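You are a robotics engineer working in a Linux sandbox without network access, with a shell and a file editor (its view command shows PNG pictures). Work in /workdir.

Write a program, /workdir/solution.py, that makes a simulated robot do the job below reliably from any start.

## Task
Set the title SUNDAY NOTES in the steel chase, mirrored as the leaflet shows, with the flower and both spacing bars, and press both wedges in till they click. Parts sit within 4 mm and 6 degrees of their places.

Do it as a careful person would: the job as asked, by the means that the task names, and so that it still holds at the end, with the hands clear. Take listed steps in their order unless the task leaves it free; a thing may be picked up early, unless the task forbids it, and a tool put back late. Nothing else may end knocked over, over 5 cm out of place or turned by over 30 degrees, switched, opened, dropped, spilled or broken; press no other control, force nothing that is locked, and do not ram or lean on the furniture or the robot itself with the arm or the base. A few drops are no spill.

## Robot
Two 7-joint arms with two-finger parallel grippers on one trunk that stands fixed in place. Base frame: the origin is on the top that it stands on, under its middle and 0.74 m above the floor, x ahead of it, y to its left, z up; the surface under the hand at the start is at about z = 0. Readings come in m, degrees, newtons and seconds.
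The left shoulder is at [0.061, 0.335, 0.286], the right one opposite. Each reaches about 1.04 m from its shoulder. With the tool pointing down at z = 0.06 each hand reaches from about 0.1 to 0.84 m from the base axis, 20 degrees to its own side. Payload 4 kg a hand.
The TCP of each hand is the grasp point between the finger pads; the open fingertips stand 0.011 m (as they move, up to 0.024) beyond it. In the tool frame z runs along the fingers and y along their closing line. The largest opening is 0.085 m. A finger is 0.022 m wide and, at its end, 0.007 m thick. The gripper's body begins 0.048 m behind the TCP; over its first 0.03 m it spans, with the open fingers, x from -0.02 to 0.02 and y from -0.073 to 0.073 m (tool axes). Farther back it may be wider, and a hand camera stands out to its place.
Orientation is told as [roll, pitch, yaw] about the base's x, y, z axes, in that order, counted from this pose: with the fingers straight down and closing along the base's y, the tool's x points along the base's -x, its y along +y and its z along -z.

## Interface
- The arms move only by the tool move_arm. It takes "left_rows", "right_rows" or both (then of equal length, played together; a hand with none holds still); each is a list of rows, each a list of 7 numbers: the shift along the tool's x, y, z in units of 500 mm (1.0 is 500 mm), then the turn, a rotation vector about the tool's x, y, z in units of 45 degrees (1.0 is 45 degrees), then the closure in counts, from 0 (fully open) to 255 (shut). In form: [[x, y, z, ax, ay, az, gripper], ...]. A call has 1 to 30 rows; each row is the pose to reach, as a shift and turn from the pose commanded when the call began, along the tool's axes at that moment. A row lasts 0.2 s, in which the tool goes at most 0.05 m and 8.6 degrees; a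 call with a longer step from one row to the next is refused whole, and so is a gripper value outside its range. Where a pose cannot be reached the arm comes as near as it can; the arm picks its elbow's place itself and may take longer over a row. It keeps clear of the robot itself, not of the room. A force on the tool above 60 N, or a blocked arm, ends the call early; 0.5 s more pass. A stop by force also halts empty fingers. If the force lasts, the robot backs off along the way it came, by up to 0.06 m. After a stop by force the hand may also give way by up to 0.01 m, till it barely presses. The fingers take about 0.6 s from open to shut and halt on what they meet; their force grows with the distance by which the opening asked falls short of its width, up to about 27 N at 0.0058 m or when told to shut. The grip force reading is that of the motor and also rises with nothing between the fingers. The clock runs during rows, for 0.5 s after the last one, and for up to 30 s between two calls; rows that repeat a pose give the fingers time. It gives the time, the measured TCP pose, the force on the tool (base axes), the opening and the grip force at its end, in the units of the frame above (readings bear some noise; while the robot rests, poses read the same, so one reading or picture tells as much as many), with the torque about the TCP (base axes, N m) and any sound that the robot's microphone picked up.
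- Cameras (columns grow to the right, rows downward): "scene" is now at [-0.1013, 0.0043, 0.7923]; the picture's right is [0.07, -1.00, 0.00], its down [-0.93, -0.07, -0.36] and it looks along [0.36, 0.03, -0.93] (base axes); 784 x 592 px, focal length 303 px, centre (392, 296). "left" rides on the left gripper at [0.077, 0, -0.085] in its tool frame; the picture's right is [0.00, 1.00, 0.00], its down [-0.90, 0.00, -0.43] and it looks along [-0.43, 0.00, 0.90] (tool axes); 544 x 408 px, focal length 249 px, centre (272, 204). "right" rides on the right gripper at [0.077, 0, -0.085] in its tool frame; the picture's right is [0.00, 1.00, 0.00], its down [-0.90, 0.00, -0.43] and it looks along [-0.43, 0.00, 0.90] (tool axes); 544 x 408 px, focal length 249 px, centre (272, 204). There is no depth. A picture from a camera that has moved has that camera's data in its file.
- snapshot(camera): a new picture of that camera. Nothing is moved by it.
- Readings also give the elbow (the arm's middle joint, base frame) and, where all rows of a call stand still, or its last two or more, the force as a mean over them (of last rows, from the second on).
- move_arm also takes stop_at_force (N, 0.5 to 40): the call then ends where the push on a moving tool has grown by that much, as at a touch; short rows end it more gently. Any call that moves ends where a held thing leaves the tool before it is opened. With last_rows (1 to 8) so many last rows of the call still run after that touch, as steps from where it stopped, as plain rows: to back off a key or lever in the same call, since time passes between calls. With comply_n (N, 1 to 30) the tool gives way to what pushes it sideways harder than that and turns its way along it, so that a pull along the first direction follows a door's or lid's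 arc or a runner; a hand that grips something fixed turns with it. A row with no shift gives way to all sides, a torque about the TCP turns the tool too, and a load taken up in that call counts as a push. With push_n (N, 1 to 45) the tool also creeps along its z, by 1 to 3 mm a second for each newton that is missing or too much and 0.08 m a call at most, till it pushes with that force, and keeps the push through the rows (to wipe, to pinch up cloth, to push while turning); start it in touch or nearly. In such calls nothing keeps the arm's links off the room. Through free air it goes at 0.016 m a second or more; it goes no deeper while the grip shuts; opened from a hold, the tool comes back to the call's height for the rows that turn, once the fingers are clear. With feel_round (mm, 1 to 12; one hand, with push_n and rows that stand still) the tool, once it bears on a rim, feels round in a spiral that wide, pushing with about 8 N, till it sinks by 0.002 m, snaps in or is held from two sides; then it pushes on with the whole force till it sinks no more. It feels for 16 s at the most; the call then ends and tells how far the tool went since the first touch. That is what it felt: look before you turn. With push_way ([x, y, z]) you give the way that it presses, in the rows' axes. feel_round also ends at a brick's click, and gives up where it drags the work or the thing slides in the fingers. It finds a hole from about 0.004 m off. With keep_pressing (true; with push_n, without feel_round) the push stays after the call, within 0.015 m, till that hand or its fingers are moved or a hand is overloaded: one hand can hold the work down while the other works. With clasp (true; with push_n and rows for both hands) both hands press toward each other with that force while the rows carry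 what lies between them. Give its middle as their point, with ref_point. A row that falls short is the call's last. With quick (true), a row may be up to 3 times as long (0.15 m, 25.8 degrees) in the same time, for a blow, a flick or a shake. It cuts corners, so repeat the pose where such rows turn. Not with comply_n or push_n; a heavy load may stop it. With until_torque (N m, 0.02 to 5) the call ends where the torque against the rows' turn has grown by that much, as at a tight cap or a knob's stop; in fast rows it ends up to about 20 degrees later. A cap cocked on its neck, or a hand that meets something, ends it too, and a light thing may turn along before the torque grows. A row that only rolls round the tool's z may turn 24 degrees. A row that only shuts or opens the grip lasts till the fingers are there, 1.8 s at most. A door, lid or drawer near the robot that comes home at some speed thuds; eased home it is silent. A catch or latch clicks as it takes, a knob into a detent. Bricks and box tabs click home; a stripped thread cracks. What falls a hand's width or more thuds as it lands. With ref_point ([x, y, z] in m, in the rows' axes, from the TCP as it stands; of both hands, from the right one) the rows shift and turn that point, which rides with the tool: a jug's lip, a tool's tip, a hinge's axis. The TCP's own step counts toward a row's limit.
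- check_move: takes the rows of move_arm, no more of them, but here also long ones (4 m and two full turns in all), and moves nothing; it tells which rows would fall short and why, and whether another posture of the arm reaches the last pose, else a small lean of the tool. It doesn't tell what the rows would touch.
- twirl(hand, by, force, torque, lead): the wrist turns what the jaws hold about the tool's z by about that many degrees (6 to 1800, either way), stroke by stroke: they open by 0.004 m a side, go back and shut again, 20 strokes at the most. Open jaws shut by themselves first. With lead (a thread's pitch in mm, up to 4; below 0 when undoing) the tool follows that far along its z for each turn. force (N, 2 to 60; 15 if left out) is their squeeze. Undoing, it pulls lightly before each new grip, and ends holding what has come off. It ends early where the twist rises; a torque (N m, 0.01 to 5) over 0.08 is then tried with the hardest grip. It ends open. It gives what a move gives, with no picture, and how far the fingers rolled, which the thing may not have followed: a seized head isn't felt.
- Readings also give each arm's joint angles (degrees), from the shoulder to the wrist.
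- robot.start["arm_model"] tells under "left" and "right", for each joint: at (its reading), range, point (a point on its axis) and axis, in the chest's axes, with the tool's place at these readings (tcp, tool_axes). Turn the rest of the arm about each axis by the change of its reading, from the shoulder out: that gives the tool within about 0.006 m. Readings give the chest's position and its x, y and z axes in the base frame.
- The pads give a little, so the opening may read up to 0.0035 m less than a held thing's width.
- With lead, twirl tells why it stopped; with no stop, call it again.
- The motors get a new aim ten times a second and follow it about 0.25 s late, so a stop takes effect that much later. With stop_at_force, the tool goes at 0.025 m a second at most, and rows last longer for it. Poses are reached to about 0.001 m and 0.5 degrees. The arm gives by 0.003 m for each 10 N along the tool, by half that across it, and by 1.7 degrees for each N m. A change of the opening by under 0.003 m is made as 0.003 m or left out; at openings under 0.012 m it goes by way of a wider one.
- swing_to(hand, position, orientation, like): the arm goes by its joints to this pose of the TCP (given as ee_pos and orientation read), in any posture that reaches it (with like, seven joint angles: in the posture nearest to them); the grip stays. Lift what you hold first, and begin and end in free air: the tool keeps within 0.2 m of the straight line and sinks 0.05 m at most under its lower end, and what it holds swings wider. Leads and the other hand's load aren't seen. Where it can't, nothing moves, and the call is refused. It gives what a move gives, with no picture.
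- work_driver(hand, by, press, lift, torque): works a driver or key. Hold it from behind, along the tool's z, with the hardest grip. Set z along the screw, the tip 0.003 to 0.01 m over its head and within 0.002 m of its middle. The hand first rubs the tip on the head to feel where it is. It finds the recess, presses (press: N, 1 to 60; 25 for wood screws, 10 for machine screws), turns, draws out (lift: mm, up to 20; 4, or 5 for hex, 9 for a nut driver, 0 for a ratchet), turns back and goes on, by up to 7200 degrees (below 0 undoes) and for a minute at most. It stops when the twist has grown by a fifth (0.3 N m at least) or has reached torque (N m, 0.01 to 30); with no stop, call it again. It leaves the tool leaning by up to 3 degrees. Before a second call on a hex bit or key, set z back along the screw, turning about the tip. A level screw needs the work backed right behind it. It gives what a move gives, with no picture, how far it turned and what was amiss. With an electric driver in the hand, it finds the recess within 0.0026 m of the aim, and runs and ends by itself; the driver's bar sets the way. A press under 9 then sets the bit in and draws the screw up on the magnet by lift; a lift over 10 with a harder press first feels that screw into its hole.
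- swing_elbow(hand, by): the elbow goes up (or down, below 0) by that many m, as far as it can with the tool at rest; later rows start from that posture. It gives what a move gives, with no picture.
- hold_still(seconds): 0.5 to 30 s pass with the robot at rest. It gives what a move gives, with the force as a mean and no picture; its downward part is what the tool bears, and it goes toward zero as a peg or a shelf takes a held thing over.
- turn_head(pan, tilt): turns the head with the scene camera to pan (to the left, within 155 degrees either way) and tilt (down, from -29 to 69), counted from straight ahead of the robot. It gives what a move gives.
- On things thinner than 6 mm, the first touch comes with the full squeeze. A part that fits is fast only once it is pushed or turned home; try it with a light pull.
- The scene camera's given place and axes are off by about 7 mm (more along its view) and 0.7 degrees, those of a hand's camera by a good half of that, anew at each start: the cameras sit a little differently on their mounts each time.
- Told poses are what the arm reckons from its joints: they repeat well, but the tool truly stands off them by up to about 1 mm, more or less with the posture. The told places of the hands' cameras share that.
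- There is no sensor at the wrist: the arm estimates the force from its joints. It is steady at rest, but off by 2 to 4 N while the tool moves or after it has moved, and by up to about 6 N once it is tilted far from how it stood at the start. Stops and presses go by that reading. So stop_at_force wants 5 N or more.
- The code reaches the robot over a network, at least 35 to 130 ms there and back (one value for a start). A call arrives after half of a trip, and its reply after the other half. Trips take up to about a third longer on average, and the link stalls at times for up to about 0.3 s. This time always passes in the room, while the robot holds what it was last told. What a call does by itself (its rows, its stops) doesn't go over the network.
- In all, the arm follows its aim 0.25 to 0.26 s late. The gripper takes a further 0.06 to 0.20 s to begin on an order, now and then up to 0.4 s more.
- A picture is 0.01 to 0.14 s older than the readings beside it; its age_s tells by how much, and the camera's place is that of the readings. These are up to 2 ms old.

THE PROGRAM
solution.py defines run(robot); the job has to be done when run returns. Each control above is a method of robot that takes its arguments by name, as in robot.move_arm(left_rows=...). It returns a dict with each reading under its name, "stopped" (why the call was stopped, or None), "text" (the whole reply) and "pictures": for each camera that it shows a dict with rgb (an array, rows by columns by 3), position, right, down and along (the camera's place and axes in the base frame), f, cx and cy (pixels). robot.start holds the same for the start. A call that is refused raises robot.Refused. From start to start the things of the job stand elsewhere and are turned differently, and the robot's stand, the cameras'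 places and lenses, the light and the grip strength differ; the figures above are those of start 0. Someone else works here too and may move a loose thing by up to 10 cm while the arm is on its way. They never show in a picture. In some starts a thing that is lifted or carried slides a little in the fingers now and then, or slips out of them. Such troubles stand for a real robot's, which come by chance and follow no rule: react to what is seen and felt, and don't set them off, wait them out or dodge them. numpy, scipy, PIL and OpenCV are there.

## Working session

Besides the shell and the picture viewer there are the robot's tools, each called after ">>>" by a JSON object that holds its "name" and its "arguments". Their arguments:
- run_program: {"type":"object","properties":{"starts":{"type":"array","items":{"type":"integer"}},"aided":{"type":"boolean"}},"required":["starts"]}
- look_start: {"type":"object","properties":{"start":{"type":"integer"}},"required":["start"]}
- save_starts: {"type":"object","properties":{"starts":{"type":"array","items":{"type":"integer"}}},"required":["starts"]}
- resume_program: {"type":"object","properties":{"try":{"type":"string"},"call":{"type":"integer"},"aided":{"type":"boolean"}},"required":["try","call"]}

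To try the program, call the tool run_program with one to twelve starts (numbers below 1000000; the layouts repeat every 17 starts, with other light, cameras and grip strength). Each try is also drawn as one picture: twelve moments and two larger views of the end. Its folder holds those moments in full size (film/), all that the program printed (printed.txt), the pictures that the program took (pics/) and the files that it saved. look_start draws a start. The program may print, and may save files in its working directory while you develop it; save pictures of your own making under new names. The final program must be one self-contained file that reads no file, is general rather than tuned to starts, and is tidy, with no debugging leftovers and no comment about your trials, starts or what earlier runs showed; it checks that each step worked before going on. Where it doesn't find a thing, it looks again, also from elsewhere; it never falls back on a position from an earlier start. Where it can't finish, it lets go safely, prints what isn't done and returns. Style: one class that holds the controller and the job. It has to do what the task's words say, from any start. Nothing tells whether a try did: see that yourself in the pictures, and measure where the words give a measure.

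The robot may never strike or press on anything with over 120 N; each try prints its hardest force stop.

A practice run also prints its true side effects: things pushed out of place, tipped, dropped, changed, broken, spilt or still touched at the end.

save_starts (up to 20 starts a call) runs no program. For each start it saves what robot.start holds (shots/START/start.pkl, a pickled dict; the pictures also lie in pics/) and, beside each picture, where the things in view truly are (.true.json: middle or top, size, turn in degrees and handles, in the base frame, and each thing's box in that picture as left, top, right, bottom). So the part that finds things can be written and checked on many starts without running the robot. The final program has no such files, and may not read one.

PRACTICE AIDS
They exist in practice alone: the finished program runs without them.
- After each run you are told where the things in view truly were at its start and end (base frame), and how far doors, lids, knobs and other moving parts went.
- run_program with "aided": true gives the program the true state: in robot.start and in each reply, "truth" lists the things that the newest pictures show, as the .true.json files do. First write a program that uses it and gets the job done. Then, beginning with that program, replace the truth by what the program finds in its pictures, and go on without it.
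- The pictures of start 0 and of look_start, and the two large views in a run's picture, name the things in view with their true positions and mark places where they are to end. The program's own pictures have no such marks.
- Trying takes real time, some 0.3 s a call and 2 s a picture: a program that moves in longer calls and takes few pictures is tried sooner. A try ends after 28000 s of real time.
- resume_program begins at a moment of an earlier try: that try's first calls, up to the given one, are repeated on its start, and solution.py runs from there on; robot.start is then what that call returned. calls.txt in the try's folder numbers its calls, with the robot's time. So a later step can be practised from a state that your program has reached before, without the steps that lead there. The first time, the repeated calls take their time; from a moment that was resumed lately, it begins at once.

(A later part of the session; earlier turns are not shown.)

```bash
cd /workdir; cat src/d_vision.py src/d_vparts.py | head -400
```

```text
# ---------------------------------------------------------------- pictures

PROBES = nudge(1e-5 * np.eye(6))
WEAKEST_EDGE = 0.025


def make_view(picture):
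    """A picture as logarithms of its colours, with its camera's pose and lens."""
    rot = Rotation.from_matrix(np.transpose([picture['right'], picture['down'], picture['along']])).as_matrix()
    logs = np.log(cv2.GaussianBlur(picture['rgb'].astype(np.float32), (0, 0), 0.7) + 5)
    return Record(pose=frame(rot, picture['position']), f=picture['f'], logs=logs, cover=[], tones={},
                  centre=np.array([picture['cx'], picture['cy']]) - 0.5, size=np.array(logs.shape[1::-1]))


def tone(view, name):
    if name not in view.tones:
        view.tones[name] = view.logs @ np.float32(TONES[name])
    return view.tones[name]


def project(view, points):
    local = (points - view.pose[:3, 3]) @ view.pose[:3, :3]
    return local[..., :2] / np.maximum(local[..., 2:], 1e-3) * view.f + view.centre


def ground(view, pixels, height):
    """Where the rays through some pixels come down to a given height."""
    flat = (np.asarray(pixels) - view.centre) / view.f
    rays = flat @ view.pose[:3, :2].T + view.pose[:3, 2]
    return view.pose[:3, 3] + rays * (height - view.pose[2, 3]) / np.minimum(rays[..., 2:], -1e-3)


def sample(image, pixels):
    return map_coordinates(image, [pixels[..., 1], pixels[..., 0]], order=1, mode='nearest')


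def crossing(view, points, box):
    """At which shares of their way the rays to some points enter and leave a box."""
    (pose, half, rounding), eye = box, view.pose[:3, 3]
    start, ray = (eye - pose[:3, 3]) @ pose[:3, :3], (points - eye) @ pose[:3, :3] + 1e-12
    middle, width = -start / ray, np.add(half, rounding) / np.abs(ray)
    return (middle - width).max(-1), (middle + width).min(-1)


def visible(view, points, boxes=()):
    """Which points lie in the picture, hidden neither by the robot nor by one of the boxes."""
    pixels = project(view, points)
    seen = ((pixels > 2) & (pixels < view.size - 3)).all(-1)
    for box in [*view.cover, *boxes]:
        enter, leave = crossing(view, points, box)
        hidden = seen & (enter < leave) & (enter < 0.995) & (leave > 0)
        if box[2] > 0.03:
            shares = np.linspace(enter[hidden], leave[hidden], 7, axis=-1).clip(0, 1)[..., None]
            hidden[hidden] = gap(shares * points[hidden][:, None] + (1 - shares) * view.pose[:3, 3], 0.002, [box]) < 0
        seen &= ~hidden
    return seen


def table_colour(view, points, boxes=()):
    """The commonest colour at some points of the table."""
    pixels = np.round(project(view, points[visible(view, points, boxes)])).astype(int)
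    logs = view.logs[pixels[:, 1], pixels[:, 0]]
    hues = logs - logs.mean(1, keepdims=True)
    alike = norm(hues[:, None] - hues[::max(1, len(hues) // 100)], axis=2) < 0.05
    return np.median(logs[alike[:, alike.sum(0).argmax()]], 0)


def rectangle(low, high, height=0.0):
    return np.array([(low[0], low[1], height), (high[0], low[1], height),
                     (high[0], high[1], height), (low[0], high[1], height)])


def along(segments, spacing, margin=0.1):
    """Points and directions along line segments."""
    points, ways = [], []
    for start, end in segments:
        count = max(1, int(round(norm(end - start) / spacing)))
        points.append(start + np.outer(margin + (1 - 2 * margin) * (np.arange(count) + 0.5) / count, end - start))
        ways.append(np.tile(unit(end - start), (count, 1)))
    return np.concatenate(points), np.concatenate(ways)


def around(corners, spacing):
    """Points and directions along a closed polygon."""
    return along(zip(corners, np.roll(corners, -1, 0)), spacing)


def silhouette(view, pose, corners):
    """The corners of a convex body that bound it in a view, counter-clockwise as seen."""
    pixels = project(view, mapped(pose, corners)).astype(np.float32)
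    return corners[cv2.convexHull(pixels, clockwise=True, returnPoints=False)[:, 0]]


def find_edges(view, pose, name, points, ways, reach):
    """For model points, the nearby picture edges where a tone is higher on the left: pixels, normals, strengths."""
    pixels = project(view, mapped(pose, points))
    tangents = unit(project(view, mapped(pose, points + 1e-4 * ways)) - pixels)
    normals = tangents[:, ::-1] * (1, -1)
    steps = np.arange(-reach - 1.5, reach + 1.51, 0.5)
    lines = pixels[:, None] + normals[:, None] * steps[:, None]
    strip = np.float32(lines[:, :, None] + tangents[:, None, None] * [[-1], [0], [1]]).reshape(len(lines), -1, 2)
    logs = cv2.remap(view.logs, strip, None, cv2.INTER_LINEAR, borderMode=cv2.BORDER_REPLICATE)
    logs = logs.reshape(len(lines), -1, 3, 3).mean(2)
    profile, rows = logs @ TONES[name], np.arange(len(lines))[:, None]
    slope = profile[:, 2:] - profile[:, :-2]
    rough = (slope * (1 - 0.3 * (steps[1:-1] / reach) ** 2))[:, 2:-2].argmax(1)[:, None] + 2
    colours = np.exp(logs)
    change = colours[:, 2:] - colours[:, :-2]
    steepness = (change * change[rows, rough]).sum(-1)
    best = rough - 2 + steepness[rows, np.clip(rough + np.arange(-2, 3), 1, slope.shape[1] - 2)].argmax(1)[:, None]
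    before, peak, after = steepness[rows, np.clip(best + np.arange(-1, 2), 0, slope.shape[1] - 1)].T
    fine = np.clip(0.25 * (before - after) / np.minimum(before - 2 * peak + after, -1e-9), -0.5, 0.5)
    return pixels + normals * (steps[best[:, 0] + 1] + fine)[:, None], normals, slope[rows, rough][:, 0]


def fit_edges(views, model, pose, sigma, reaches, boxes=(), prior=None, pivot=np.eye(4)):
    """Moves a model till its edges lie on those in the pictures.

    model(view, pose) lists (tone, points, directions); sigma tells how far the pose may stray from the prior, along
    and about the axes of a pivot in the model. Returns the pose and the share of the points in sight that fit.
    """
    prior = pose if prior is None else prior
    for reach in reaches:
        sets, total = [], 0
        for view in views:
            for name, points, ways in model(view, pose):
                seen = visible(view, mapped(pose, points), boxes)
                if not seen.any():
                    continue
                pixels, normals, strength = find_edges(view, pose, name, points[seen], ways[seen], reach)
                clear = strength > WEAKEST_EDGE
                sets.append((view, points[seen][clear], pixels[clear], normals[clear]))
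                total += seen.sum()
        if total < 8:
            return pose, 0.0
        for _ in range(3):
            trials = np.concatenate([[pose], pose @ PROBES])
            misses = np.concatenate([((project(view, mapped(trials, points)) - pixels) * normals).sum(-1)
                                     for view, points, pixels, normals in sets], 1)
            strays = offset(prior @ pivot, trials @ pivot) / sigma
            weights = 1 / np.sqrt(1 + (misses[0] / max(0.5, reach / 4)) ** 2) / max(1.0, reach / 3)
            errors = np.concatenate([misses * weights, strays], 1)
            pose = pose @ nudge(-1e-5 * np.linalg.lstsq((errors[1:] - errors[0]).T, errors[0], rcond=None)[0])
    return pose, (np.abs(misses[0]) < 1.0).sum() / total


def camera_mount(view):
    """A hand camera's true place on the tool, from how it sees the open gripper."""
    points, ways = along(np.concatenate([GRIPPER_EDGES[:, ::-1], GRIPPER_EDGES * (1, -1, 1)]), 0.001)
    view = Record(**{**vars(view), 'pose': CAMERA_MOUNT, 'cover': []})
    normals = unit(project(view, points + 1e-4 * ways) - project(view, points))[:, ::-1] * (3, -3)
    shifts = grid(*[np.arange(-0.0135, 0.014, 0.0015)] * 3)
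    pixels = project(view, points[::2] + shifts[:, None])
    dark = cv2.GaussianBlur(tone(view, 'dark'), (0, 0), 1.3)
    contrast = np.clip(sample(dark, pixels + normals[::2]) - sample(dark, pixels - normals[::2]), -0.5, 0.7)
    pose, share = fit_edges([view], lambda *_: [('dark', points, ways)], shift(*shifts[contrast.mean(1).argmax()]),
                            np.array([0.005] * 3 + [0.006] * 3), (5, 3, 2, 2), prior=np.eye(4))
    return inv(pose) @ CAMERA_MOUNT, share


def chase_edges(view, pose):
    """The chase as a model for fit_edges."""
    outer = np.concatenate([rectangle(np.negative(OUTSIDE), OUTSIDE, height) for height in (0, RIM)])
    return [('blue', *around(silhouette(view, pose, outer), 0.004)),
            ('dark', *around(rectangle(np.negative(POCKET), POCKET, RIM), 0.004)),
            *[('red', *around(rectangle(*mark, RIM), 0.004)) for mark in RED_MARKS]]


def find_chase(view):
    """The chase in a wide view: a dark grey rectangle on the table's colour, with red marks at one end."""
    places = grid(np.arange(-0.1, 1.0, 0.004), np.arange(-0.8, 0.8, 0.004), [0.01]).reshape(-1, 400, 3)
    blue, light = (sample(tone(view, name), project(view, places)) for name in ('blue', 'light'))
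    seen = visible(view, places)
    steel = np.float32(seen & (blue > 0.12) & (light < -0.2))
    table = np.float32(seen & (np.abs(blue) < 0.12) & (light > -0.5))
    patch = grid(*[np.arange(-32, 33) * 0.004] * 2, [0]).reshape(65, 65, 3)
    best = (0, None)
    for yaw in range(0, 180, 6):
        beyond = (np.abs(mapped(turn('z', -yaw), patch)[..., :2]) - OUTSIDE).max(-1)
        inner, outer = np.float32(beyond < 0), np.float32((beyond > 0.004) & (beyond < 0.02))
        score = cv2.filter2D(steel, -1, inner / inner.sum()) * cv2.filter2D(table, -1, outer / outer.sum())
        if score.max() > best[0]:
            best = score.max(), shift(*places.reshape(-1, 3)[score.argmax(), :2]) @ turn('z', yaw)
    if best[0] < 0.3:
        return None
    sigma = np.array([0.01, 0.01, 0.002, 0.003, 0.003, 0.1])
    guesses = best[1] @ frame(at=grid(*[np.arange(-0.018, 0.02, 0.006)] * 2, [0]))
    pose = max((fit_edges([view], chase_edges, guess, sigma, (4, 2)) for guess in guesses), key=lambda fit: fit[1])[0]
    marks = np.concatenate([around(rectangle(*mark, RIM), 0.004)[0] for mark in RED_MARKS])
    pose = max(pose, pose @ turn('z', 180),
               key=lambda twin: sample(tone(view, 'red'), project(view, mapped(twin, marks))).mean())
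    pose, share = fit_edges([view], chase_edges, pose, sigma, (3, 2))
    return pose if share > 0.5 else None


def find_leaflet(view, chase):
    """The pose of the middle of the leaflet's lower edge; its y axis points behind the leaflet."""
    lean = turn('x', 90 - LEAFLET_LEAN)
    points, ways = around(mapped(lean, rectangle((-LEAFLET_WIDTH / 2, 0), (LEAFLET_WIDTH / 2, LEAFLET_LENGTH))), 0.02)
    inward = 0.008 * np.cross(lean[:3, 2], ways)
    guesses = grid(np.arange(-0.25, 0.25, 0.008), np.arange(0.1, 0.4, 0.008), [0], np.arange(-30, 31, 3))
    poses = chase @ frame(at=guesses[:, :3]) @ turn('z', guesses[:, 3])
    inside, outside = (sample(tone(view, 'paper'), project(view, mapped(poses, points + side * inward)))
                       for side in (1, -1))
    score = np.clip(inside - outside, -0.2, 0.4).mean(1)
    return fit_edges([view], lambda *_: [('paper', points, ways)], poses[score.argmax()],
                     np.array([0.02, 0.02, 0.002, 0.01, 0.01, 0.1]), (4, 3, 2))


# ---------------------------------------------------------------- finding parts

FACE = 0.001 * grid(np.arange(-6, 7, 2), np.arange(-10, 11, 2), [10.7])


def colour_of(kind):
    return {'bar': 'blue', 'wedge': 'red'}.get(kind, 'wood')


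@cache
def body(kind):
    """Corners of a part; those of a block without its raised sign."""
    half = HALF_SIZES[kind]
    top, bottom = (rectangle(-half, half, side * half[2]) for side in (1, -1))
    if kind == 'wedge':
        return np.concatenate([top, bottom + (0, 0, CHAMFER[2]), bottom - np.sign(bottom) * (*CHAMFER[:2], 0)])
    return np.concatenate([top - (0, 0, RELIEF * (kind != 'bar')), bottom])


@cache
def sign_of(kind):
    """A block's sign: points and directions along its outline, and the block's face at 10 and 1 pixels a millimetre."""
    loops = [np.array([point.split(',') for point in loop.split()], int) for loop in OUTLINES[kind].split('/')]
    face = np.full((10 * WIDTHS[kind], 320), 255, np.uint8)
    cv2.fillPoly(face, [loop[:, ::-1] + (160, 5 * WIDTHS[kind]) for loop in loops], 0)
    small = cv2.resize(np.float32(face), None, fx=0.1, fy=0.1, interpolation=cv2.INTER_AREA)
    corners = [np.c_[1e-4 * loop, np.full(len(loop), HALF_SIZES[kind][2])] for loop in loops]
    sides = [side for loop in corners for side in zip(loop, np.roll(loop, -1, 0)) if norm(side[1] - side[0]) > 0.0012]
    points, ways = along(sides, 0.0015)
    return Record(points=points, ways=ways, face=face, small=cv2.GaussianBlur(small, (3, 3), 0))


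def part_edges(kind):
    """A part as a model for fit_edges: its outline, and its sign if that faces the camera."""
    def model(view, pose):
        points, ways = around(silhouette(view, pose, body(kind)), 0.004 if kind == 'bar' else 0.002)
        ends = (kind == 'bar') & (np.abs(ways[:, 0]) < 0.5)
        edges = [(colour_of(kind), points[~ends], ways[~ends]), ('navy', points[ends], ways[ends])]
        eye = (inv(pose) @ view.pose)[:3, 3]
        if kind in OUTLINES and unit(eye)[2] > 0.4:
            points, ways = sign_of(kind).points, sign_of(kind).ways
            facing = (np.cross(ways, (0, 0, 1)) * (eye - points)).sum(1) > 0
            edges.append(('red' if kind == '*' else 'dark', points - np.outer(facing, (0, 0, RELIEF)), ways))
        return edges
    return model


def looseness(pose, rise, tilt):
    """How far a resting part may stray along and about its own axes."""
    upright = np.abs(pose[2, :3]) > 0.7
    return np.concatenate([np.where(upright, rise, 0.006), np.where(upright, 0.3, tilt)])


def fit_part(views, kind, pose, sigma, boxes=(), starts=((0, 0, 0),), pivot=np.eye(4)):
    """A part's pose from its edges and the share of them that fit, the best of some shifted first guesses."""
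    reach = max(3, round(0.003 * views[0].f / norm(views[0].pose[:3, 3] - pose[:3, 3])))
    fits = [fit_edges(views, part_edges(kind), shift(*start) @ pose, sigma, (reach, 3, 2, 2), boxes, pose, pivot)
            for start in starts]
    return max(fits, key=lambda fit: round(fit[1], 1))


def levelled(kind, pose):
    """The pose without tilts that are too small to tell."""
    least = {'bar': (0.0013, 0.003, 0.003), 'wedge': 0.002 if abs(pose[2, 2]) < 0.96 else 0.01}.get(kind, 0.0013)
    up = np.where(np.abs(pose[2, :3]) * HALF_SIZES[kind] < least, 0, pose[2, :3])
    return pose @ frame(Rotation.align_vectors([pose[2, :3]], [up])[0].as_matrix())


def settled(views, kind, pose, boxes):
    """A resting part's pose from several views, and the share of its edges that fit."""
    pose = fit_part(views, kind, pose, looseness(pose, 0.004, 0.15), boxes)[0]
    return fit_part(views, kind, levelled(kind, pose), looseness(pose, 0.004, 1e-4), boxes)


def resting(kind, rot, place):
    """The pose of a part that lies on the table or on a board, turned as given."""
    return frame(rot[..., :3, :3], (place[0], place[1], BOARD / 2 + np.abs(rot[2, :3]) @ HALF_SIZES[kind]))


def read_sign(view, place, top=0.024):
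    """The likeliest kinds and poses of a block that stands upright near a place."""
    patch = 0.001 * grid(np.arange(-32, 33), np.arange(-35, 36), [0])
    poses = shift(place[0], place[1], top) @ turn('z', np.arange(0, 360, 10))
    images = np.float32(sample(tone(view, 'light'), project(view, mapped(poses, patch)))).reshape(-1, 65, 71)
    guesses = []
    for kind in OUTLINES:
        face = sign_of(kind).small
        scores = np.array([cv2.matchTemplate(image, face, cv2.TM_CCOEFF_NORMED) for image in images])
        scores = scores[:18] if kind in REVERSIBLE else scores
        for _ in range(3):
            yaw, *corner = np.unravel_index(scores.argmax(), scores.shape)
            middle = 0.001 * (corner + (np.array(face.shape) - (65, 71)) / 2)
            guesses.append((scores.max(), kind, poses[yaw] @ shift(*middle, -0.0105)))
            scores[np.arange(yaw - 3, yaw + 4) % len(scores)] = 0
    guesses.sort(key=lambda guess: -guess[0])
    return [(kind, pose) for score, kind, pose in guesses[:5] if score > max(0.4, guesses[0][0] - 0.12)]


def sign_match(view, kind, pose):
    """The correlation between a picture and the look of a block's face."""
    half = HALF_SIZES[kind]
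    points = grid(*[np.arange(0.0004 - size, size - 0.0003, 0.0004) for size in half[:2]], [half[2] - RELIEF])
    points = points[visible(view, mapped(pose, points))]
    if len(points) < 1000:
        return 0.0
    rays = (inv(pose) @ view.pose)[:3, 3] - points
    places = points + half + np.multiply.outer(np.linspace(0, RELIEF, 4), rays / np.maximum(rays[:, 2:], 1e-3))
    expected = sample(sign_of(kind).face, 1e4 * places[..., 1::-1]).min(0)
    return np.nan_to_num(np.corrcoef(expected, sample(tone(view, 'light'), project(view, mapped(pose, points))))[0, 1])


def in_sight(view, kind, pose, boxes=()):
    """The share of a part that a view would show, and none if it looks at it too flatly."""
    points = mapped(pose, grid(np.linspace(-1, 1, 5), (-1, 0, 1), (-1, 1)) * HALF_SIZES[kind])
    return visible(view, points, boxes).mean() * (unit(view.pose[:3, 3] - pose[:3, 3])[2] > 0.55)


def shadow(chart, kind, pose):
    """The polygon that a part covers on a chart, in its cells."""
    places = ground(chart.view, project(chart.view, mapped(pose, body(kind))), CHART_HEIGHT)
    return cv2.convexHull(np.float32(mapped(inv(chart.pose), places)[:, 1::-1] / CHART_CELL))[:, 0]


def slid(chart, kind, poses):
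    """Slides a part from each of some poses to where it covers most votes nearby: their sums, and the new poses."""
    reach = 65 if kind == 'bar' else 26
    middle = shadow(chart, kind, poses[0]).mean(0)
    window = cv2.getRectSubPix(chart.votes[kind], (2 * reach + 1, 2 * reach + 1), middle.tolist())
    scores, slides = [], []
    for pose in poses:
        corners = shadow(chart, kind, pose)
        low = np.floor(corners.min(0))
        stamp = np.zeros(np.minimum(corners.max(0) - low + 2, 2 * reach).astype(int)[::-1], np.float32)
        cv2.fillConvexPoly(stamp, np.int32(np.round(16 * (corners - low))), 1, shift=4)
        _, score, _, corner = cv2.minMaxLoc(cv2.matchTemplate(window, stamp, cv2.TM_CCORR))
        scores.append(score)
        slides.append(chart.pose[:3, :2] @ (corner + middle - reach - low)[::-1] * CHART_CELL)
    return np.array(scores), frame(at=np.array(slides)) @ poses


def resting_poses(kind, place):
    """The ways in which a part may lie on the table at a place."""
    yaws = turn('z', np.arange(0, 180, 4 if kind == 'bar' else 10))
    return np.array([resting(kind, yaw @ turn(*side), place) for side in RESTING_SIDES[kind] for yaw in yaws])


def match_outline(chart, kind, place):
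    """The likeliest resting poses of a part whose colour shows near a place."""
    scores, poses = slid(chart, kind, resting_poses(kind, place))
    chosen = []
    for index in np.argsort(-scores):
        known = any(near(pose, twin, np.inf, 45) for pose in chosen for twin in turn('z', [0, 180]) @ poses[index])
        if scores.max() - scores[index] <= 0.4 * abs(scores.max()) and not known:
            chosen.append(poses[index])
    return chosen


def inkiness(view, pose, points, boxes=()):
    """How much some points of a block look like its sign rather than like wood or the table."""
    points = mapped(pose, points)
    pixels = project(view, points[visible(view, points, boxes)])
    dark, wood, red = (sample(tone(view, name), pixels) for name in ('dark', 'wood', 'red'))
    return np.mean(((dark > 0.3) & (wood < 0.1)) | (red > 0.6)) if len(pixels) > 10 else 0.15


def face_ink(view, pose):
    """How much the side of a block that is taken for its face looks like it."""
    return inkiness(view, pose, FACE, [(pose @ shift(z=-0.002), HALF_SIZES['block'] - (0, 0, 0.002), 0)])


def overlap(view, kind, pose, boxes, alike):
    """How well a part's outline and the patch of its colour cover each other, from 0 to 1.

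    Signs count for neither, nor does what boxes hide of the part, nor the colour of things alike around it.
    """
    corners = project(view, mapped(pose, silhouette(view, pose, body(kind))))
    scale = view.f / norm(view.pose[:3, 3] - pose[:3, 3])
    pixels = corners.mean(0) + scale * grid(*[np.linspace(-1, 1, 70)] * 2) * (HALF_SIZES[kind].max() + 0.019)
    outward = unit(np.roll(corners, -1, 0) - corners)[:, ::-1] * (-1, 1)
    beyond = ((pixels[:, None] - corners) * outward).sum(-1).max(1) / scale
    eye, floor = view.pose[:3, 3], ground(view, pixels, BOARD)
    surface = eye + (floor - eye) * crossing(view, floor, (pose, HALF_SIZES[kind], 0))[0][:, None]
    counted = np.where(beyond < 0, visible(view, surface, boxes), (beyond < 0.009) & visible(view, floor, alike))
    colour, dark, red = (sample(tone(view, name), pixels) for name in (colour_of(kind), 'dark', 'red'))
    counted &= (red < 0.55) | (kind == 'wedge')
    coloured = counted & (colour > (0.35 if kind == 'block' else 0.55) * np.percentile(colour[beyond < 0], 80))
    inside = counted & (beyond < 0) & (coloured | (dark < 0.3) | (kind != 'block'))
    return (inside & coloured).sum() / max(1, (inside | coloured).sum())
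```

```bash
cd /workdir; tail -n +192 src/d_vparts.py; cat src/e_class.py
```

```text
def judged(view, kind, pose, boxes):
    """A guess at a part, fitted to a view: its pose, whether it fits and is sure, and how good the view was."""
    pose, share = fit_part([view], kind, pose, looseness(pose, 0.002, 0.02 if kind == 'wedge' else 0.1), boxes)
    match = sign_match(view, kind, pose) if kind in OUTLINES else share
    sight = view.pose[:3, 3] - pose[:3, 3]
    part = Record(kind=kind, pose=levelled(kind, pose), fits=share > 0.55 and match > 0.7, merit=match + share / 4,
                  quality=view.f / norm(sight) * unit(sight)[2] ** 2)
    part.merit += 0.15 * (kind == 'bar' and face_up(part))
    part.merit -= (kind == 'wedge') * (0.15 * (pose[2, 2] < -0.7) + 0.08 * (abs(pose[2, 1]) > 0.7))
    if kind == 'block':
        ink, cover = face_ink(view, pose), overlap(view, kind, pose, boxes, boxes)
        part.merit += ink - 8 * max(0, 0.88 - cover) - 3 * np.sort(np.abs(pose[2, :3]))[1]
        part.quality *= 0.8 + ink
        part.fits = share > 0.5 and cover > 0.85 and part.quality > CLOSE_LOOK \
            and inkiness(view, frame(at=pose[:3, 3]), FACE * (1, 0.6, 1)) < 0.2
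    part.sure = part.fits and in_sight(view, kind, pose, boxes) > 0.85
    return part


def identify(chart, kind, place, boxes):
    """The part that rests near a place."""
    view = chart.view
    if view.f / norm(view.pose[:3, 3] - place) < LEAST_SCALE:
        return Record(kind=kind, pose=match_outline(chart, kind, place)[0], sure=False, quality=0)
    if kind == 'block':
        fits = [fit for fit in (judged(view, *guess, boxes) for guess in read_sign(view, place)) if fit.fits]
        if fits:
            return max(fits, key=lambda fit: fit.merit)
    poses = match_outline(chart, kind, place)
    if kind != 'bar':
        poses += [pose @ turn('x', 180) for pose in poses if abs(pose[2, 2]) < 0.5]
    return max((judged(view, kind, pose, boxes) for pose in poses), key=lambda fit: fit.merit)


def leaning_poses(kind, place):
    """The ways in which a part may lean on something at a place."""
    if kind == 'bar':
        yaw, pitch, roll = grid(np.arange(0, 180, 4), np.arange(-15, 16, 7.5), np.arange(0, 180, 30)).T
        return shift(*place) @ turn('z', yaw) @ turn('y', pitch) @ turn('x', roll)
    yaw, roll = grid(np.arange(0, 180, 10), np.arange(0, 180, 15)).T
    return np.concatenate([shift(*place) @ turn('z', yaw) @ turn('x', roll) @ turn(axis, 90) for axis in 'xyz'])


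def match_leaning(charts, kind, place):
    """The likeliest leaning poses of a part near a place, each set where the views' rays to it meet."""
    scores, poses = map(np.array, zip(*(slid(chart, kind, leaning_poses(kind, place)) for chart in charts)))
    scores, eyes, chosen = scores.sum(0), np.array([chart.view.pose[:3, 3] for chart in charts]), []
    for _ in range(6):
        best = poses[:, scores.argmax()]
        rays = unit(best[:, :3, 3] - eyes)
        across = np.eye(3) - rays[:, :, None] * rays[:, None]
        chosen.append(frame(best[0, :3, :3], np.linalg.solve(across.sum(0), np.einsum('vij,vj', across, eyes))))
        scores[np.abs((poses[0, :, :3, :3] * best[0, :3, :3]).sum(1)).min(1) > 0.92] = -np.inf
    return chosen


def tumbled(charts, kind, place, boxes):
    """The kind and pose of a part near a place from several views, however it lies; the pose is None if none fits."""
    views, sigma = [chart.view for chart in charts], np.array([0.005] * 3 + [0.2] * 3)

    def beside(pose):
        return max(0, gap(np.array([(*place[:2], pose[2, 3])]), 0.002, [(pose, HALF_SIZES[kind], 0)]))

    def rated(guess):
        pose, share = fit_part(views, kind, guess, sigma, boxes)
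        cover = np.mean([overlap(view, kind, pose, boxes, charts[0].alike[kind]) for view in views])
        sunk = max(0, -0.003 - corners_of(kind, pose)[:, 2].min())
        return (share + 2 * cover) / 3 - 20 * (sunk + beside(pose)) + 0.03 * (np.abs(pose[2, :3]).max() > 0.98), pose

    guesses = [*match_outline(charts[0], kind, place), *match_leaning(charts, kind, place)]
    flips = turn('x', [0, 180] if kind == 'wedge' else [0])
    merit, pose = max((rated(guess @ flip) for guess in guesses for flip in flips), key=lambda fit: fit[0])
    if kind == 'block':
        for letter, guess in read_sign(views[0], pose[:3, 3], max(0.024, pose[2, 3] + 0.0105)):
            upright, share = fit_part(views, letter, guess, sigma, boxes)
            if share > 0.55 and not beside(upright) and min(sign_match(view, letter, upright) for view in views) > 0.7:
                return letter, levelled(letter, upright)
        pose = max((rated(guess)[1] for guess in pose @ turn('y', [0, 90, 180, 270])),
                   key=lambda pose: max(face_ink(view, pose) for view in views) + pose[2, 2] / 50)
    if kind == 'bar' and pose[2, 2] < 0:
        pose = pose @ turn('x', 180)
    return kind, levelled(kind, pose) if merit > 0.7 else None


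def blobs(mask):
    """The connected pieces of a mask, largest first, each as the indices of its cells."""
    _, labels, stats, _ = cv2.connectedComponentsWithStats(mask)
    cells = np.argwhere(labels)
    order = 1 + np.argsort(-stats[1:, cv2.CC_STAT_AREA])
    return [cells[labels[tuple(cells.T)] == label] for label in order[:40]]


def colour_masks(chart, seen):
    """Which cells of a chart show a block, a wedge or a bar."""
    pixels = np.float32(project(chart.view, chart.places))
    wood, red, blue, dark = (cv2.remap(tone(chart.view, name), pixels, None, cv2.INTER_LINEAR)
                             for name in ('wood', 'red', 'blue', 'dark'))
    tinted, reddish = seen & (red < 0.55) & (wood > 1.4 * red), np.uint8(seen & (red > 0.55))
    plain = tinted & (wood > np.maximum(0.22, 0.25 * dark))
    near_wood = cv2.dilate(np.uint8(plain & (chart.votes['block'] > 0)), np.ones((15, 15)))
    wooden = near_wood * (tinted & (wood > 0.12)) | plain
    for cells in blobs(reddish):
        if len(cells) * CHART_CELL ** 2 < FLOWER_AREA:
            wooden[tuple(cells.T)], reddish[tuple(cells.T)] = 1, 0
    wooden = cv2.morphologyEx(wooden, cv2.MORPH_CLOSE, cv2.getStructuringElement(cv2.MORPH_ELLIPSE, (9, 9)))
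    wooden = cv2.morphologyEx(wooden, cv2.MORPH_OPEN, np.ones((5, 5)))
    for cells in blobs(wooden):
        if cells.min() < 10 or (wooden.shape - cells).min() < 10:
            wooden[tuple(cells.T)] = 0
    return {'wedge': reddish, 'block': wooden, 'bar': np.uint8(seen & (blue > 0.65))}


def make_chart(view, chase, boxes, known):
    """A view laid out on the table. For each kind of part, a cell votes 1 if it has its colour, else -1.

    Cells do not vote if they are hidden, or show a known thing that may look alike.
    """
    pose = chase @ shift(*TABLE[0], CHART_HEIGHT)
    axes = [np.arange(0, high - low, CHART_CELL) for low, high in zip(*TABLE)]
    places = mapped(pose, grid(*axes, [0])).reshape(len(axes[0]), -1, 3)
    marks = [(chase @ shift(*np.mean(mark, 0), RIM), (*np.ptp(mark, axis=0) / 2, 0), 0.003) for mark in RED_MARKS]
    coarse = places[1::3, 1::3]
    seen = visible(view, coarse, boxes) & (unit(view.pose[:3, 3] - coarse)[..., 2] > 0.4)
    seen, unmarked = (cv2.erode(cv2.resize(np.uint8(mask), places.shape[1::-1], interpolation=cv2.INTER_NEAREST), None)
                      for mask in (seen, seen & visible(view, coarse, marks)))
    votes = {'wedge': np.float32(unmarked), 'block': np.float32(unmarked), 'bar': np.float32(seen)}
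    chart = Record(view=view, pose=pose, places=places, votes=votes, alike={'wedge': marks, 'block': [], 'bar': []})
    for part in known:
        kinds = {'*': ['block', 'wedge'], 'wedge': ['block', 'wedge'], 'bar': ['bar']}.get(part.kind, ['block'])
        strike(chart, part, kinds, 0)
        for kind in kinds:
            chart.alike[kind] += boxes_of([part])
    for kind, mask in colour_masks(chart, seen > 0).items():
        votes[kind] *= 2.0 * mask - 1
    return chart


def strike(chart, part, kinds, vote):
    """Sets the votes of the cells that a part covers."""
    corners = np.int32(np.round(shadow(chart, part.kind, part.pose)))
    for kind in kinds:
        cv2.fillConvexPoly(chart.votes[kind], corners, vote)
        cv2.polylines(chart.votes[kind], [corners], True, vote, 3)


def find_parts(view, chase, boxes, known=()):
    """All parts that show on the table, except in or behind some boxes; known parts are left out too."""
    chart, parts = make_chart(view, chase, boxes, known), []
    for kind, votes in chart.votes.items():
        for _ in range(20):
            cells = next(iter(blobs(np.uint8(votes > 0))), [])
            if len(cells) * CHART_CELL ** 2 < LEAST_AREA[kind]:
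                break
            cell = cells[norm(cells - cells.mean(0), axis=1).argmin()]
            parts.append(identify(chart, kind, chart.places[tuple(cell)], [*boxes, *boxes_of(known)]))
            strike(chart, parts[-1], chart.votes, -1)
            cv2.circle(votes, cell[::-1].tolist(), 4, -1, -1)
    return parts


# ---------------------------------------------------------------- controller and job

class Typesetter:
    """The controller of both arms, and the job.

    One arm works at a time while the other is parked. `parts` lists the loose parts as last seen, and `seated` counts
    the slots that are filled. A step that goes wrong raises a RuntimeError, and the work goes on from what is seen.
    """

    def __init__(self, robot):
        self.robot, self.state = robot, robot.start
        self.arms = {hand: arm_model(robot.start, hand) for hand in HANDS}
        self.aim = {hand: self.tool(hand) for hand in HANDS}
        self.opening = {hand: self.state[hand + '_grip_width'] for hand in HANDS}
        self.load = dict.fromkeys(HANDS)
        self.busy, self.resting = set(HANDS), {hand: self.joints(hand) for hand in HANDS}
        self.lenses, self.mounts, self.colours, self.camera_offsets = {}, {}, {}, {hand: [] for hand in HANDS}
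        self.chase = self.scene_chase = self.leaflet = self.overview = None
        self.chases, self.parts, self.failed, self.astray, self.redone = {}, [], [], [], []
        self.seated = self.detours = self.mishaps = 0
        self.in_doubt = self.clicked = self.out_of_reach = False

    # ------------------------------------------------------------ controls

    def call(self, name, **arguments):
        """Runs a control and keeps its readings. Returns why it ended early, or None."""
        reply = getattr(self.robot, name)(**arguments)
        self.state = {**self.state, **reply}
        self.clicked |= any(sound in str(reply.get('heard')) for sound in ('snap', 'click'))
        self.out_of_reach = any('out of reach' in key for key in reply)
        return reply['stopped']

    def tool(self, hand):
        rot = Rotation.from_euler('xyz', self.state[hand + '_orientation'], degrees=True).as_matrix()
        return frame(rot, self.state[hand + '_ee_pos']) @ FINGERS_DOWN

    def joints(self, hand):
        return np.array(self.state[hand + '_joint angles'])

    def rows(self, hand, poses):
        """The rows of move_arm that lead through some poses, with the present opening."""
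        steps = offset(self.aim[hand], np.array(poses))
        for before, spin in zip(steps[:, 3:], steps[1:, 3:]):
            spin[:] = min(spin, spin - 2 * np.pi * unit(spin), key=lambda vector: norm(vector - before))
        steps /= [0.5] * 3 + [np.pi / 4] * 3
        closure = int(round(255 * np.clip(1 - self.opening[hand] / FULL_OPENING, 0, 1)))
        return {hand + '_rows': [[*map(float, step), closure] for step in steps]}

    def move(self, hand, corners, step=0.04, **options):
        """Moves the tool straight from pose to pose. Returns why it did not get there, or None.

        Rows count from the commanded pose, which is kept as the aim: a tool that touches something stands off it.
        """
        poses = [self.aim[hand]]
        for corner in corners:
            distance, angle = apart(poses[-1], corner)
            poses.extend(between(poses[-1], corner, int(np.ceil(max(distance / step, angle / 7.5, 1e-3)))))
        for first in range(1, len(poses), 20):
            batch = poses[first:first + 20]
            stopped = self.call('move_arm', **self.rows(hand, batch), **options)
            reached = near(batch[-1], self.tool(hand), 0.005, 3)
            touching = 'stop_at_force' in options or norm(self.state[hand + '_force']) > 8
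            if stopped or self.out_of_reach or not (reached or touching):
                self.aim[hand] = self.tool(hand)
            else:
                self.aim[hand] = batch[-1] if touching else between(batch[-1], self.tool(hand), 5)[0]
            if stopped or not reached:
                return stopped or 'the arm fell short'
        return None

    def go(self, hand, corners, **options):
        """A move that has to arrive."""
        stopped = self.move(hand, corners, **options)
        if stopped:
            raise RuntimeError(stopped)

    def set_opening(self, hand, opening):
        if abs(opening - self.opening[hand]) > 0.001:
            self.opening[hand] = opening
            self.call('move_arm', **self.rows(hand, [self.aim[hand]] * 2))

    def swing(self, hand, stops):
        """Goes by the joints through some postures, in short pieces so that the way is known."""
        for stop in stops:
            start = self.joints(hand)
            pieces = int(np.abs(stop - start)[:6].max() // 50) + 1
            for joints in np.linspace(start, stop, pieces + 1)[1:]:
                pose = forward(self.arms[hand], joints)[0]
                angles = Rotation.from_matrix((pose @ FINGERS_DOWN)[:3, :3]).as_euler('xyz', degrees=True)
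                stopped = self.call('swing_to', hand=hand, position=pose[:3, 3].tolist(),
                                    orientation=angles.tolist(), like=joints.tolist())
                self.aim[hand] = self.tool(hand)
                if stopped or np.abs(self.joints(hand) - joints).max() > 20:
                    raise RuntimeError(stopped or 'the arm took another posture')

    # ------------------------------------------------------------ free space

    def arm_boxes(self, hand, margin=0.0):
        """An arm as it stands while it is not at work."""
        tool, points, _ = forward(self.arms[hand], self.resting[hand])
        return [rod(points[1], points[3], 0.055 + margin), rod(points[3], points[5], 0.05 + margin),
                rod(points[5], mapped(tool, [(0, 0, -0.16)])[0], 0.045 + margin),
                (tool @ shift(0.02, 0, -0.075), (0.075, 0.075, 0.095), margin)]

    def trunk_boxes(self, margin=0.0):
        columns = [rod(arm.points[1] * (1, 1, 0), arm.points[1], 0.05 + margin) for arm in self.arms.values()]
        return [*columns, (shift(z=0.02), (0.02, 0.02, 0.005), 0.028), (shift(z=0.09), (0.07, 0.02, 0.01), 0.012),
                rod((0, 0, 0.05), (-0.15, 0, 0.75), 0.02), (shift(-0.13, 0, 0.8), (0.03, 0.03, 0.03), 0.05)]

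    def room_boxes(self):
        """The walls behind and left of the table, and the leaflet with its stand."""
        boxes = [(self.chase @ shift(y=TABLE[1][1] + 0.5), (3, 0.5, 3), 0.02),
                 (self.chase @ shift(x=TABLE[0][0] - 0.55), (0.5, 3, 3), 0.02)]
        if self.leaflet is not None:
            sheet = self.leaflet @ turn('x', 90 - LEAFLET_LEAN) @ shift(0, LEAFLET_LENGTH / 2, -0.002)
            boxes += [(sheet, (LEAFLET_WIDTH / 2, LEAFLET_LENGTH / 2, 0.002), 0.008),
                      (self.leaflet @ shift(0, 0.15, 0.11), (LEAFLET_WIDTH / 2, 0.04, 0.11), 0.008)]
        return boxes

    def tall_boxes(self, hand):
        return [*self.trunk_boxes(0.011), *self.room_boxes(), *self.arm_boxes(other(hand), 0.02)]

    def part_boxes(self, skip=None):
        return boxes_of(part for part in [*self.parts, *self.seated_parts()] if part is not skip)

    def rim_boxes(self):
        middle, half = np.add(OUTSIDE, POCKET) / 2, np.subtract(OUTSIDE, POCKET) / 2
        boxes = [(shift(side * middle[0], 0, RIM / 2), (half[0], OUTSIDE[1], RIM / 2)) for side in (-1, 1)]
        boxes += [(shift(0, side * middle[1], RIM / 2), (OUTSIDE[0], half[1], RIM / 2)) for side in (-1, 1)]
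        boxes += [(shift(side * (OUTSIDE[0] + 0.01), 0, 0.004), (0.01, 0.01, 0.004)) for side in (-1, 1)]
        return [(self.chase @ pose, half, 0) for pose, half in boxes]

    def shape(self, hand):
        """The hand as it is now, with what it holds."""
        return shape_of(self.opening[hand], self.load[hand])

    def hand_gap(self, hand, tools, shape, skip=None):
        """The room around a hand of some shape at some poses, not counting the part `skip`."""
        centres = mapped(tools, shape.centres)
        boxes = [*self.tall_boxes(hand), *self.rim_boxes(), *self.part_boxes(skip)]
        return np.minimum(gap(centres, shape.radii, boxes), (centres[..., 2] - shape.radii).min(-1) - BOARD)

    def way_gap(self, hand, tools, shape, skip=None):
        """The least room for a hand along a way; a load also has to stay over the table."""
        room = self.hand_gap(hand, tools, shape, skip).min()
        if shape.loaded:
            places = (inv(self.chase) @ tools)[..., :2, 3]
            room = min(room, (places - TABLE[0]).min(), (TABLE[1] - places).min())
        return room

    def arm_gap(self, hand, joints):
        return gap(*arm_spheres(self.arms[hand], joints), self.tall_boxes(hand))

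    def free_postures(self, hand, pose):
        """The postures for a tool pose in which the arm touches nothing."""
        joints = postures(self.arms[hand], pose)
        return joints[self.arm_gap(hand, joints) > 0.005] if len(joints) else joints

    # ------------------------------------------------------------ ways through the air

    def sweeps(self, hand, start, goal, shape):
        """Tool paths from pose to pose, as corners, the best first. A load stays low, and beside the work if it can."""
        first, last = raised(start, shape), raised(goal, shape)
        quaternion = Rotation.from_matrix(last[:3, :3] @ first[:3, :3].T).as_quat(canonical=True)
        short = np.degrees(2 * np.arctan2(quaternion[2], quaternion[3]))
        middle, shoulder = (first[:3, 3] + last[:3, 3]) / 2, self.arms[hand].points[1]
        outward = unit((middle - shoulder) * (1, 1, 0) + (0.05, 0, 0))
        vias = [middle, shoulder + 0.45 * outward, *mapped(self.chase, VIAS)]
        work = [(pose, half + (0, 0, 1), 0) for pose, half, _ in boxes_of(self.seated_parts())]
        paths, costs = [], []
        for yaw, via, rise, steady in product((short, short - np.copysign(360, short)), vias, (0, 0.04, 0.15), (1, 0)):
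            shares = np.linspace(0, 1, 7) if steady else np.clip(np.linspace(-0.25, 1.25, 7), 0, 1)
            turns = turn('z', yaw * shares) @ first @ nudge(np.outer(shares, offset(first, turn('z', -yaw) @ last)))
            ends, via = (first[:3, 3], last[:3, 3]), np.array([*via[:2], middle[2]])
            places = [*np.linspace(ends[0], via, 3, endpoint=False), *np.linspace(via, ends[1], 4)] if steady \
                else [ends[0], *[via] * 5, ends[1]]
            corners = raised(frame(turns[:, :3, :3], places), shape, CARRY_HEIGHT + rise)
            paths.append([start, *corners, goal])
            lengths, legs = norm(np.subtract(ends, via), axis=1), np.linspace(ends, [via] * 2, 20)[..., None, :]
            risk = shape.loaded and 6 * rise + 0.08 * (gap(via[None], 0, [(self.chase, (*OUTSIDE, 1), 0)]) < 0.02) \
                + 4 * (gap(legs, 0, work) < 0.012).mean(0) @ lengths
            costs.append(lengths.sum() + abs(yaw) / 900 + 0.05 * (not steady) + 2 * rise + risk)
        return np.array(paths)[np.argsort(costs)]

    def routes(self, hand, joints, corners, shape, skip=None):
        """Clear tool paths from the first of some poses to the second, from where the arm can go on through the rest.

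        Yields the corners of each whole path, and the posture at its end.
        """
        paths = self.sweeps(hand, *corners[:2], shape)
        paths = np.concatenate([paths, np.tile(np.reshape(corners[2:], (-1, 4, 4)), (len(paths), 1, 1, 1))], 1)
        for batch in (paths[:6], paths[6:]):
            tools = between(batch[:, :-1], batch[:, 1:], 4).reshape(len(batch), -1, 4, 4)
            courses, fine = track(self.arms[hand], joints, tools)
            for index in np.flatnonzero(fine):
                if self.arm_gap(hand, courses[index, 4:]).min() > 0 \
                        and self.way_gap(hand, tools[index, 4:28], shape, skip) > 0.002 \
                        and self.way_gap(hand, tools[index, 28:32], shape, skip) > 0:
                    yield batch[index], courses[index, -1]

    def possible(self, hand, corners):
        """Whether the robot itself finds that it can go through some poses, the first being where it is."""
        poses = between(corners[:-1], corners[1:], min(3, 30 // (len(corners) - 1))).reshape(-1, 4, 4)
        return hand + ' hand would fall short' not in self.robot.check_move(**self.rows(hand, poses))

    def sweep_to(self, hand, goal, onward=(), suits=None):
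        """Goes to a pose along a tool path. Tells if it could."""
        routes = self.routes(hand, self.joints(hand), [self.aim[hand], goal, *onward], self.shape(hand))
        for corners, joints in islice(routes, 4):
            if (suits is None or suits(joints)) and self.possible(hand, corners):
                self.go(hand, corners[1:9], step=0.03 if self.load[hand] else 0.04)
                return True
        return False

    def joint_way(self, hand, start, ends):
        """Postures that lead clear of everything from one posture to one of some others, or None."""
        arm, shape, chance = self.arms[hand], self.shape(hand), np.random.default_rng(self.mishaps)
        arm_room = min(0, self.arm_gap(hand, start) - 0.003)
        hand_room = min(0.004, self.way_gap(hand, forward(arm, start)[0], shape) - 0.002)

        def clear(first, second):
            joints = np.linspace(first, second, int(np.abs(first - second).max() // 3) + 3)[1:]
            return self.arm_gap(hand, joints).min() > arm_room \
                and self.way_gap(hand, forward(arm, joints)[0], shape) > hand_room

        for end in ends:
            if clear(start, end):
                return [end]
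        trees = [[start]], [[end] for end in ends]
        for attempt in range(200 if len(ends) else 0):
            shares = chance.dirichlet((1, 1, 1), 7).T
            via = (shares * (start, ends[attempt % len(ends)], PARKED)).sum(0) + chance.normal(0, 5 + attempt / 8, 7)
            via = np.clip(via, *arm.limits.T)
            if not clear(via, via):
                continue
            links = [next((way for way in sorted(tree, key=lambda way: effort(way[-1], via))[:3]
                           if clear(way[-1], via)), None) for tree in trees]
            if all(links):
                return [*links[0][1:], via, *links[1][::-1]]
            for tree, link in zip(trees, links):
                if link:
                    tree.append([*link, via])
        return None

    def swing_to_any(self, hand, ends):
        """Lifts the hand and goes by the joints to one of some postures. Tells if it could."""
        for height in (0.14, CARRY_HEIGHT + 0.02, CARRY_HEIGHT):
            lift = between(self.aim[hand], raised(self.aim[hand], self.shape(hand), height), 4)
            course, fine = track(self.arms[hand], self.joints(hand), lift[None])
            if fine[0] and self.way_gap(hand, lift[1:], self.shape(hand)) > 0.004:
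                break
        stops = self.joint_way(hand, course[0, -1], ends)
        if stops:
            if apart(self.aim[hand], lift[-1])[0] > 0.002:
                self.move(hand, lift[-1:])
            self.swing(hand, stops)
        return bool(stops)

    def swing_over(self, hand, goal, onward=(), suits=None):
        """Goes by the joints to above a pose, and then down to it. Tells if it could."""
        arm = self.arms[hand]
        for height in (0.12, CARRY_HEIGHT):
            top = raised(goal, self.shape(hand), height)
            seeds = self.free_postures(hand, top)
            if not len(seeds) or self.way_gap(hand, between(goal, top, 4), self.shape(hand)) < 0:
                continue
            corners = np.array([top, top, goal, *onward])
            tools = between(corners[:-1], corners[1:], 4).reshape(-1, 4, 4)
            courses, fine = track(arm, seeds, np.tile(tools, (len(seeds), 1, 1, 1)))
            courses = courses[fine & (self.arm_gap(hand, courses).min(1) > 0)]
            order = np.argsort(effort(self.joints(hand), courses[:, 3]) + strain(arm, courses[:, 3]))
            ends = (course[3] for course in courses[order[:8]] if suits is None or suits(course[-1]))
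            if self.swing_to_any(hand, list(islice(ends, 3))):
                if not self.possible(hand, corners[1:]):
                    return False
                self.go(hand, [goal])
                return True
        return False

    def travel(self, hand, goal, onward=(), suits=None):
        """Brings the tool to a pose from which it can go on through some more, into a posture that suits."""
        self.park(other(hand))
        self.busy.add(hand)
        return self.sweep_to(hand, goal, onward, suits) or self.swing_over(hand, goal, onward, suits)

    def park(self, hand):
        """Folds an arm up high over its own shoulder."""
        if hand in self.busy:
            roll = np.clip(self.joints(hand)[6], -120, 120)
            ends = [PARKED + (inward, 0, 0, 0, 0, 0, roll) for inward in (-15, 0, 15, 30)]
            yaw = yaw_of(self.aim[hand] @ FINGERS_DOWN)
            middle = shift(0.4, self.arms[hand].points[1, 1] / 2, 0.2) @ turn('z', yaw) @ FINGERS_DOWN
            if not (self.swing_to_any(hand, ends) or self.sweep_to(hand, middle) and self.swing_to_any(hand, ends)):
                raise RuntimeError(f'the {hand} arm has no clear way up')
            self.busy.discard(hand)
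            self.resting[hand] = self.joints(hand)
```

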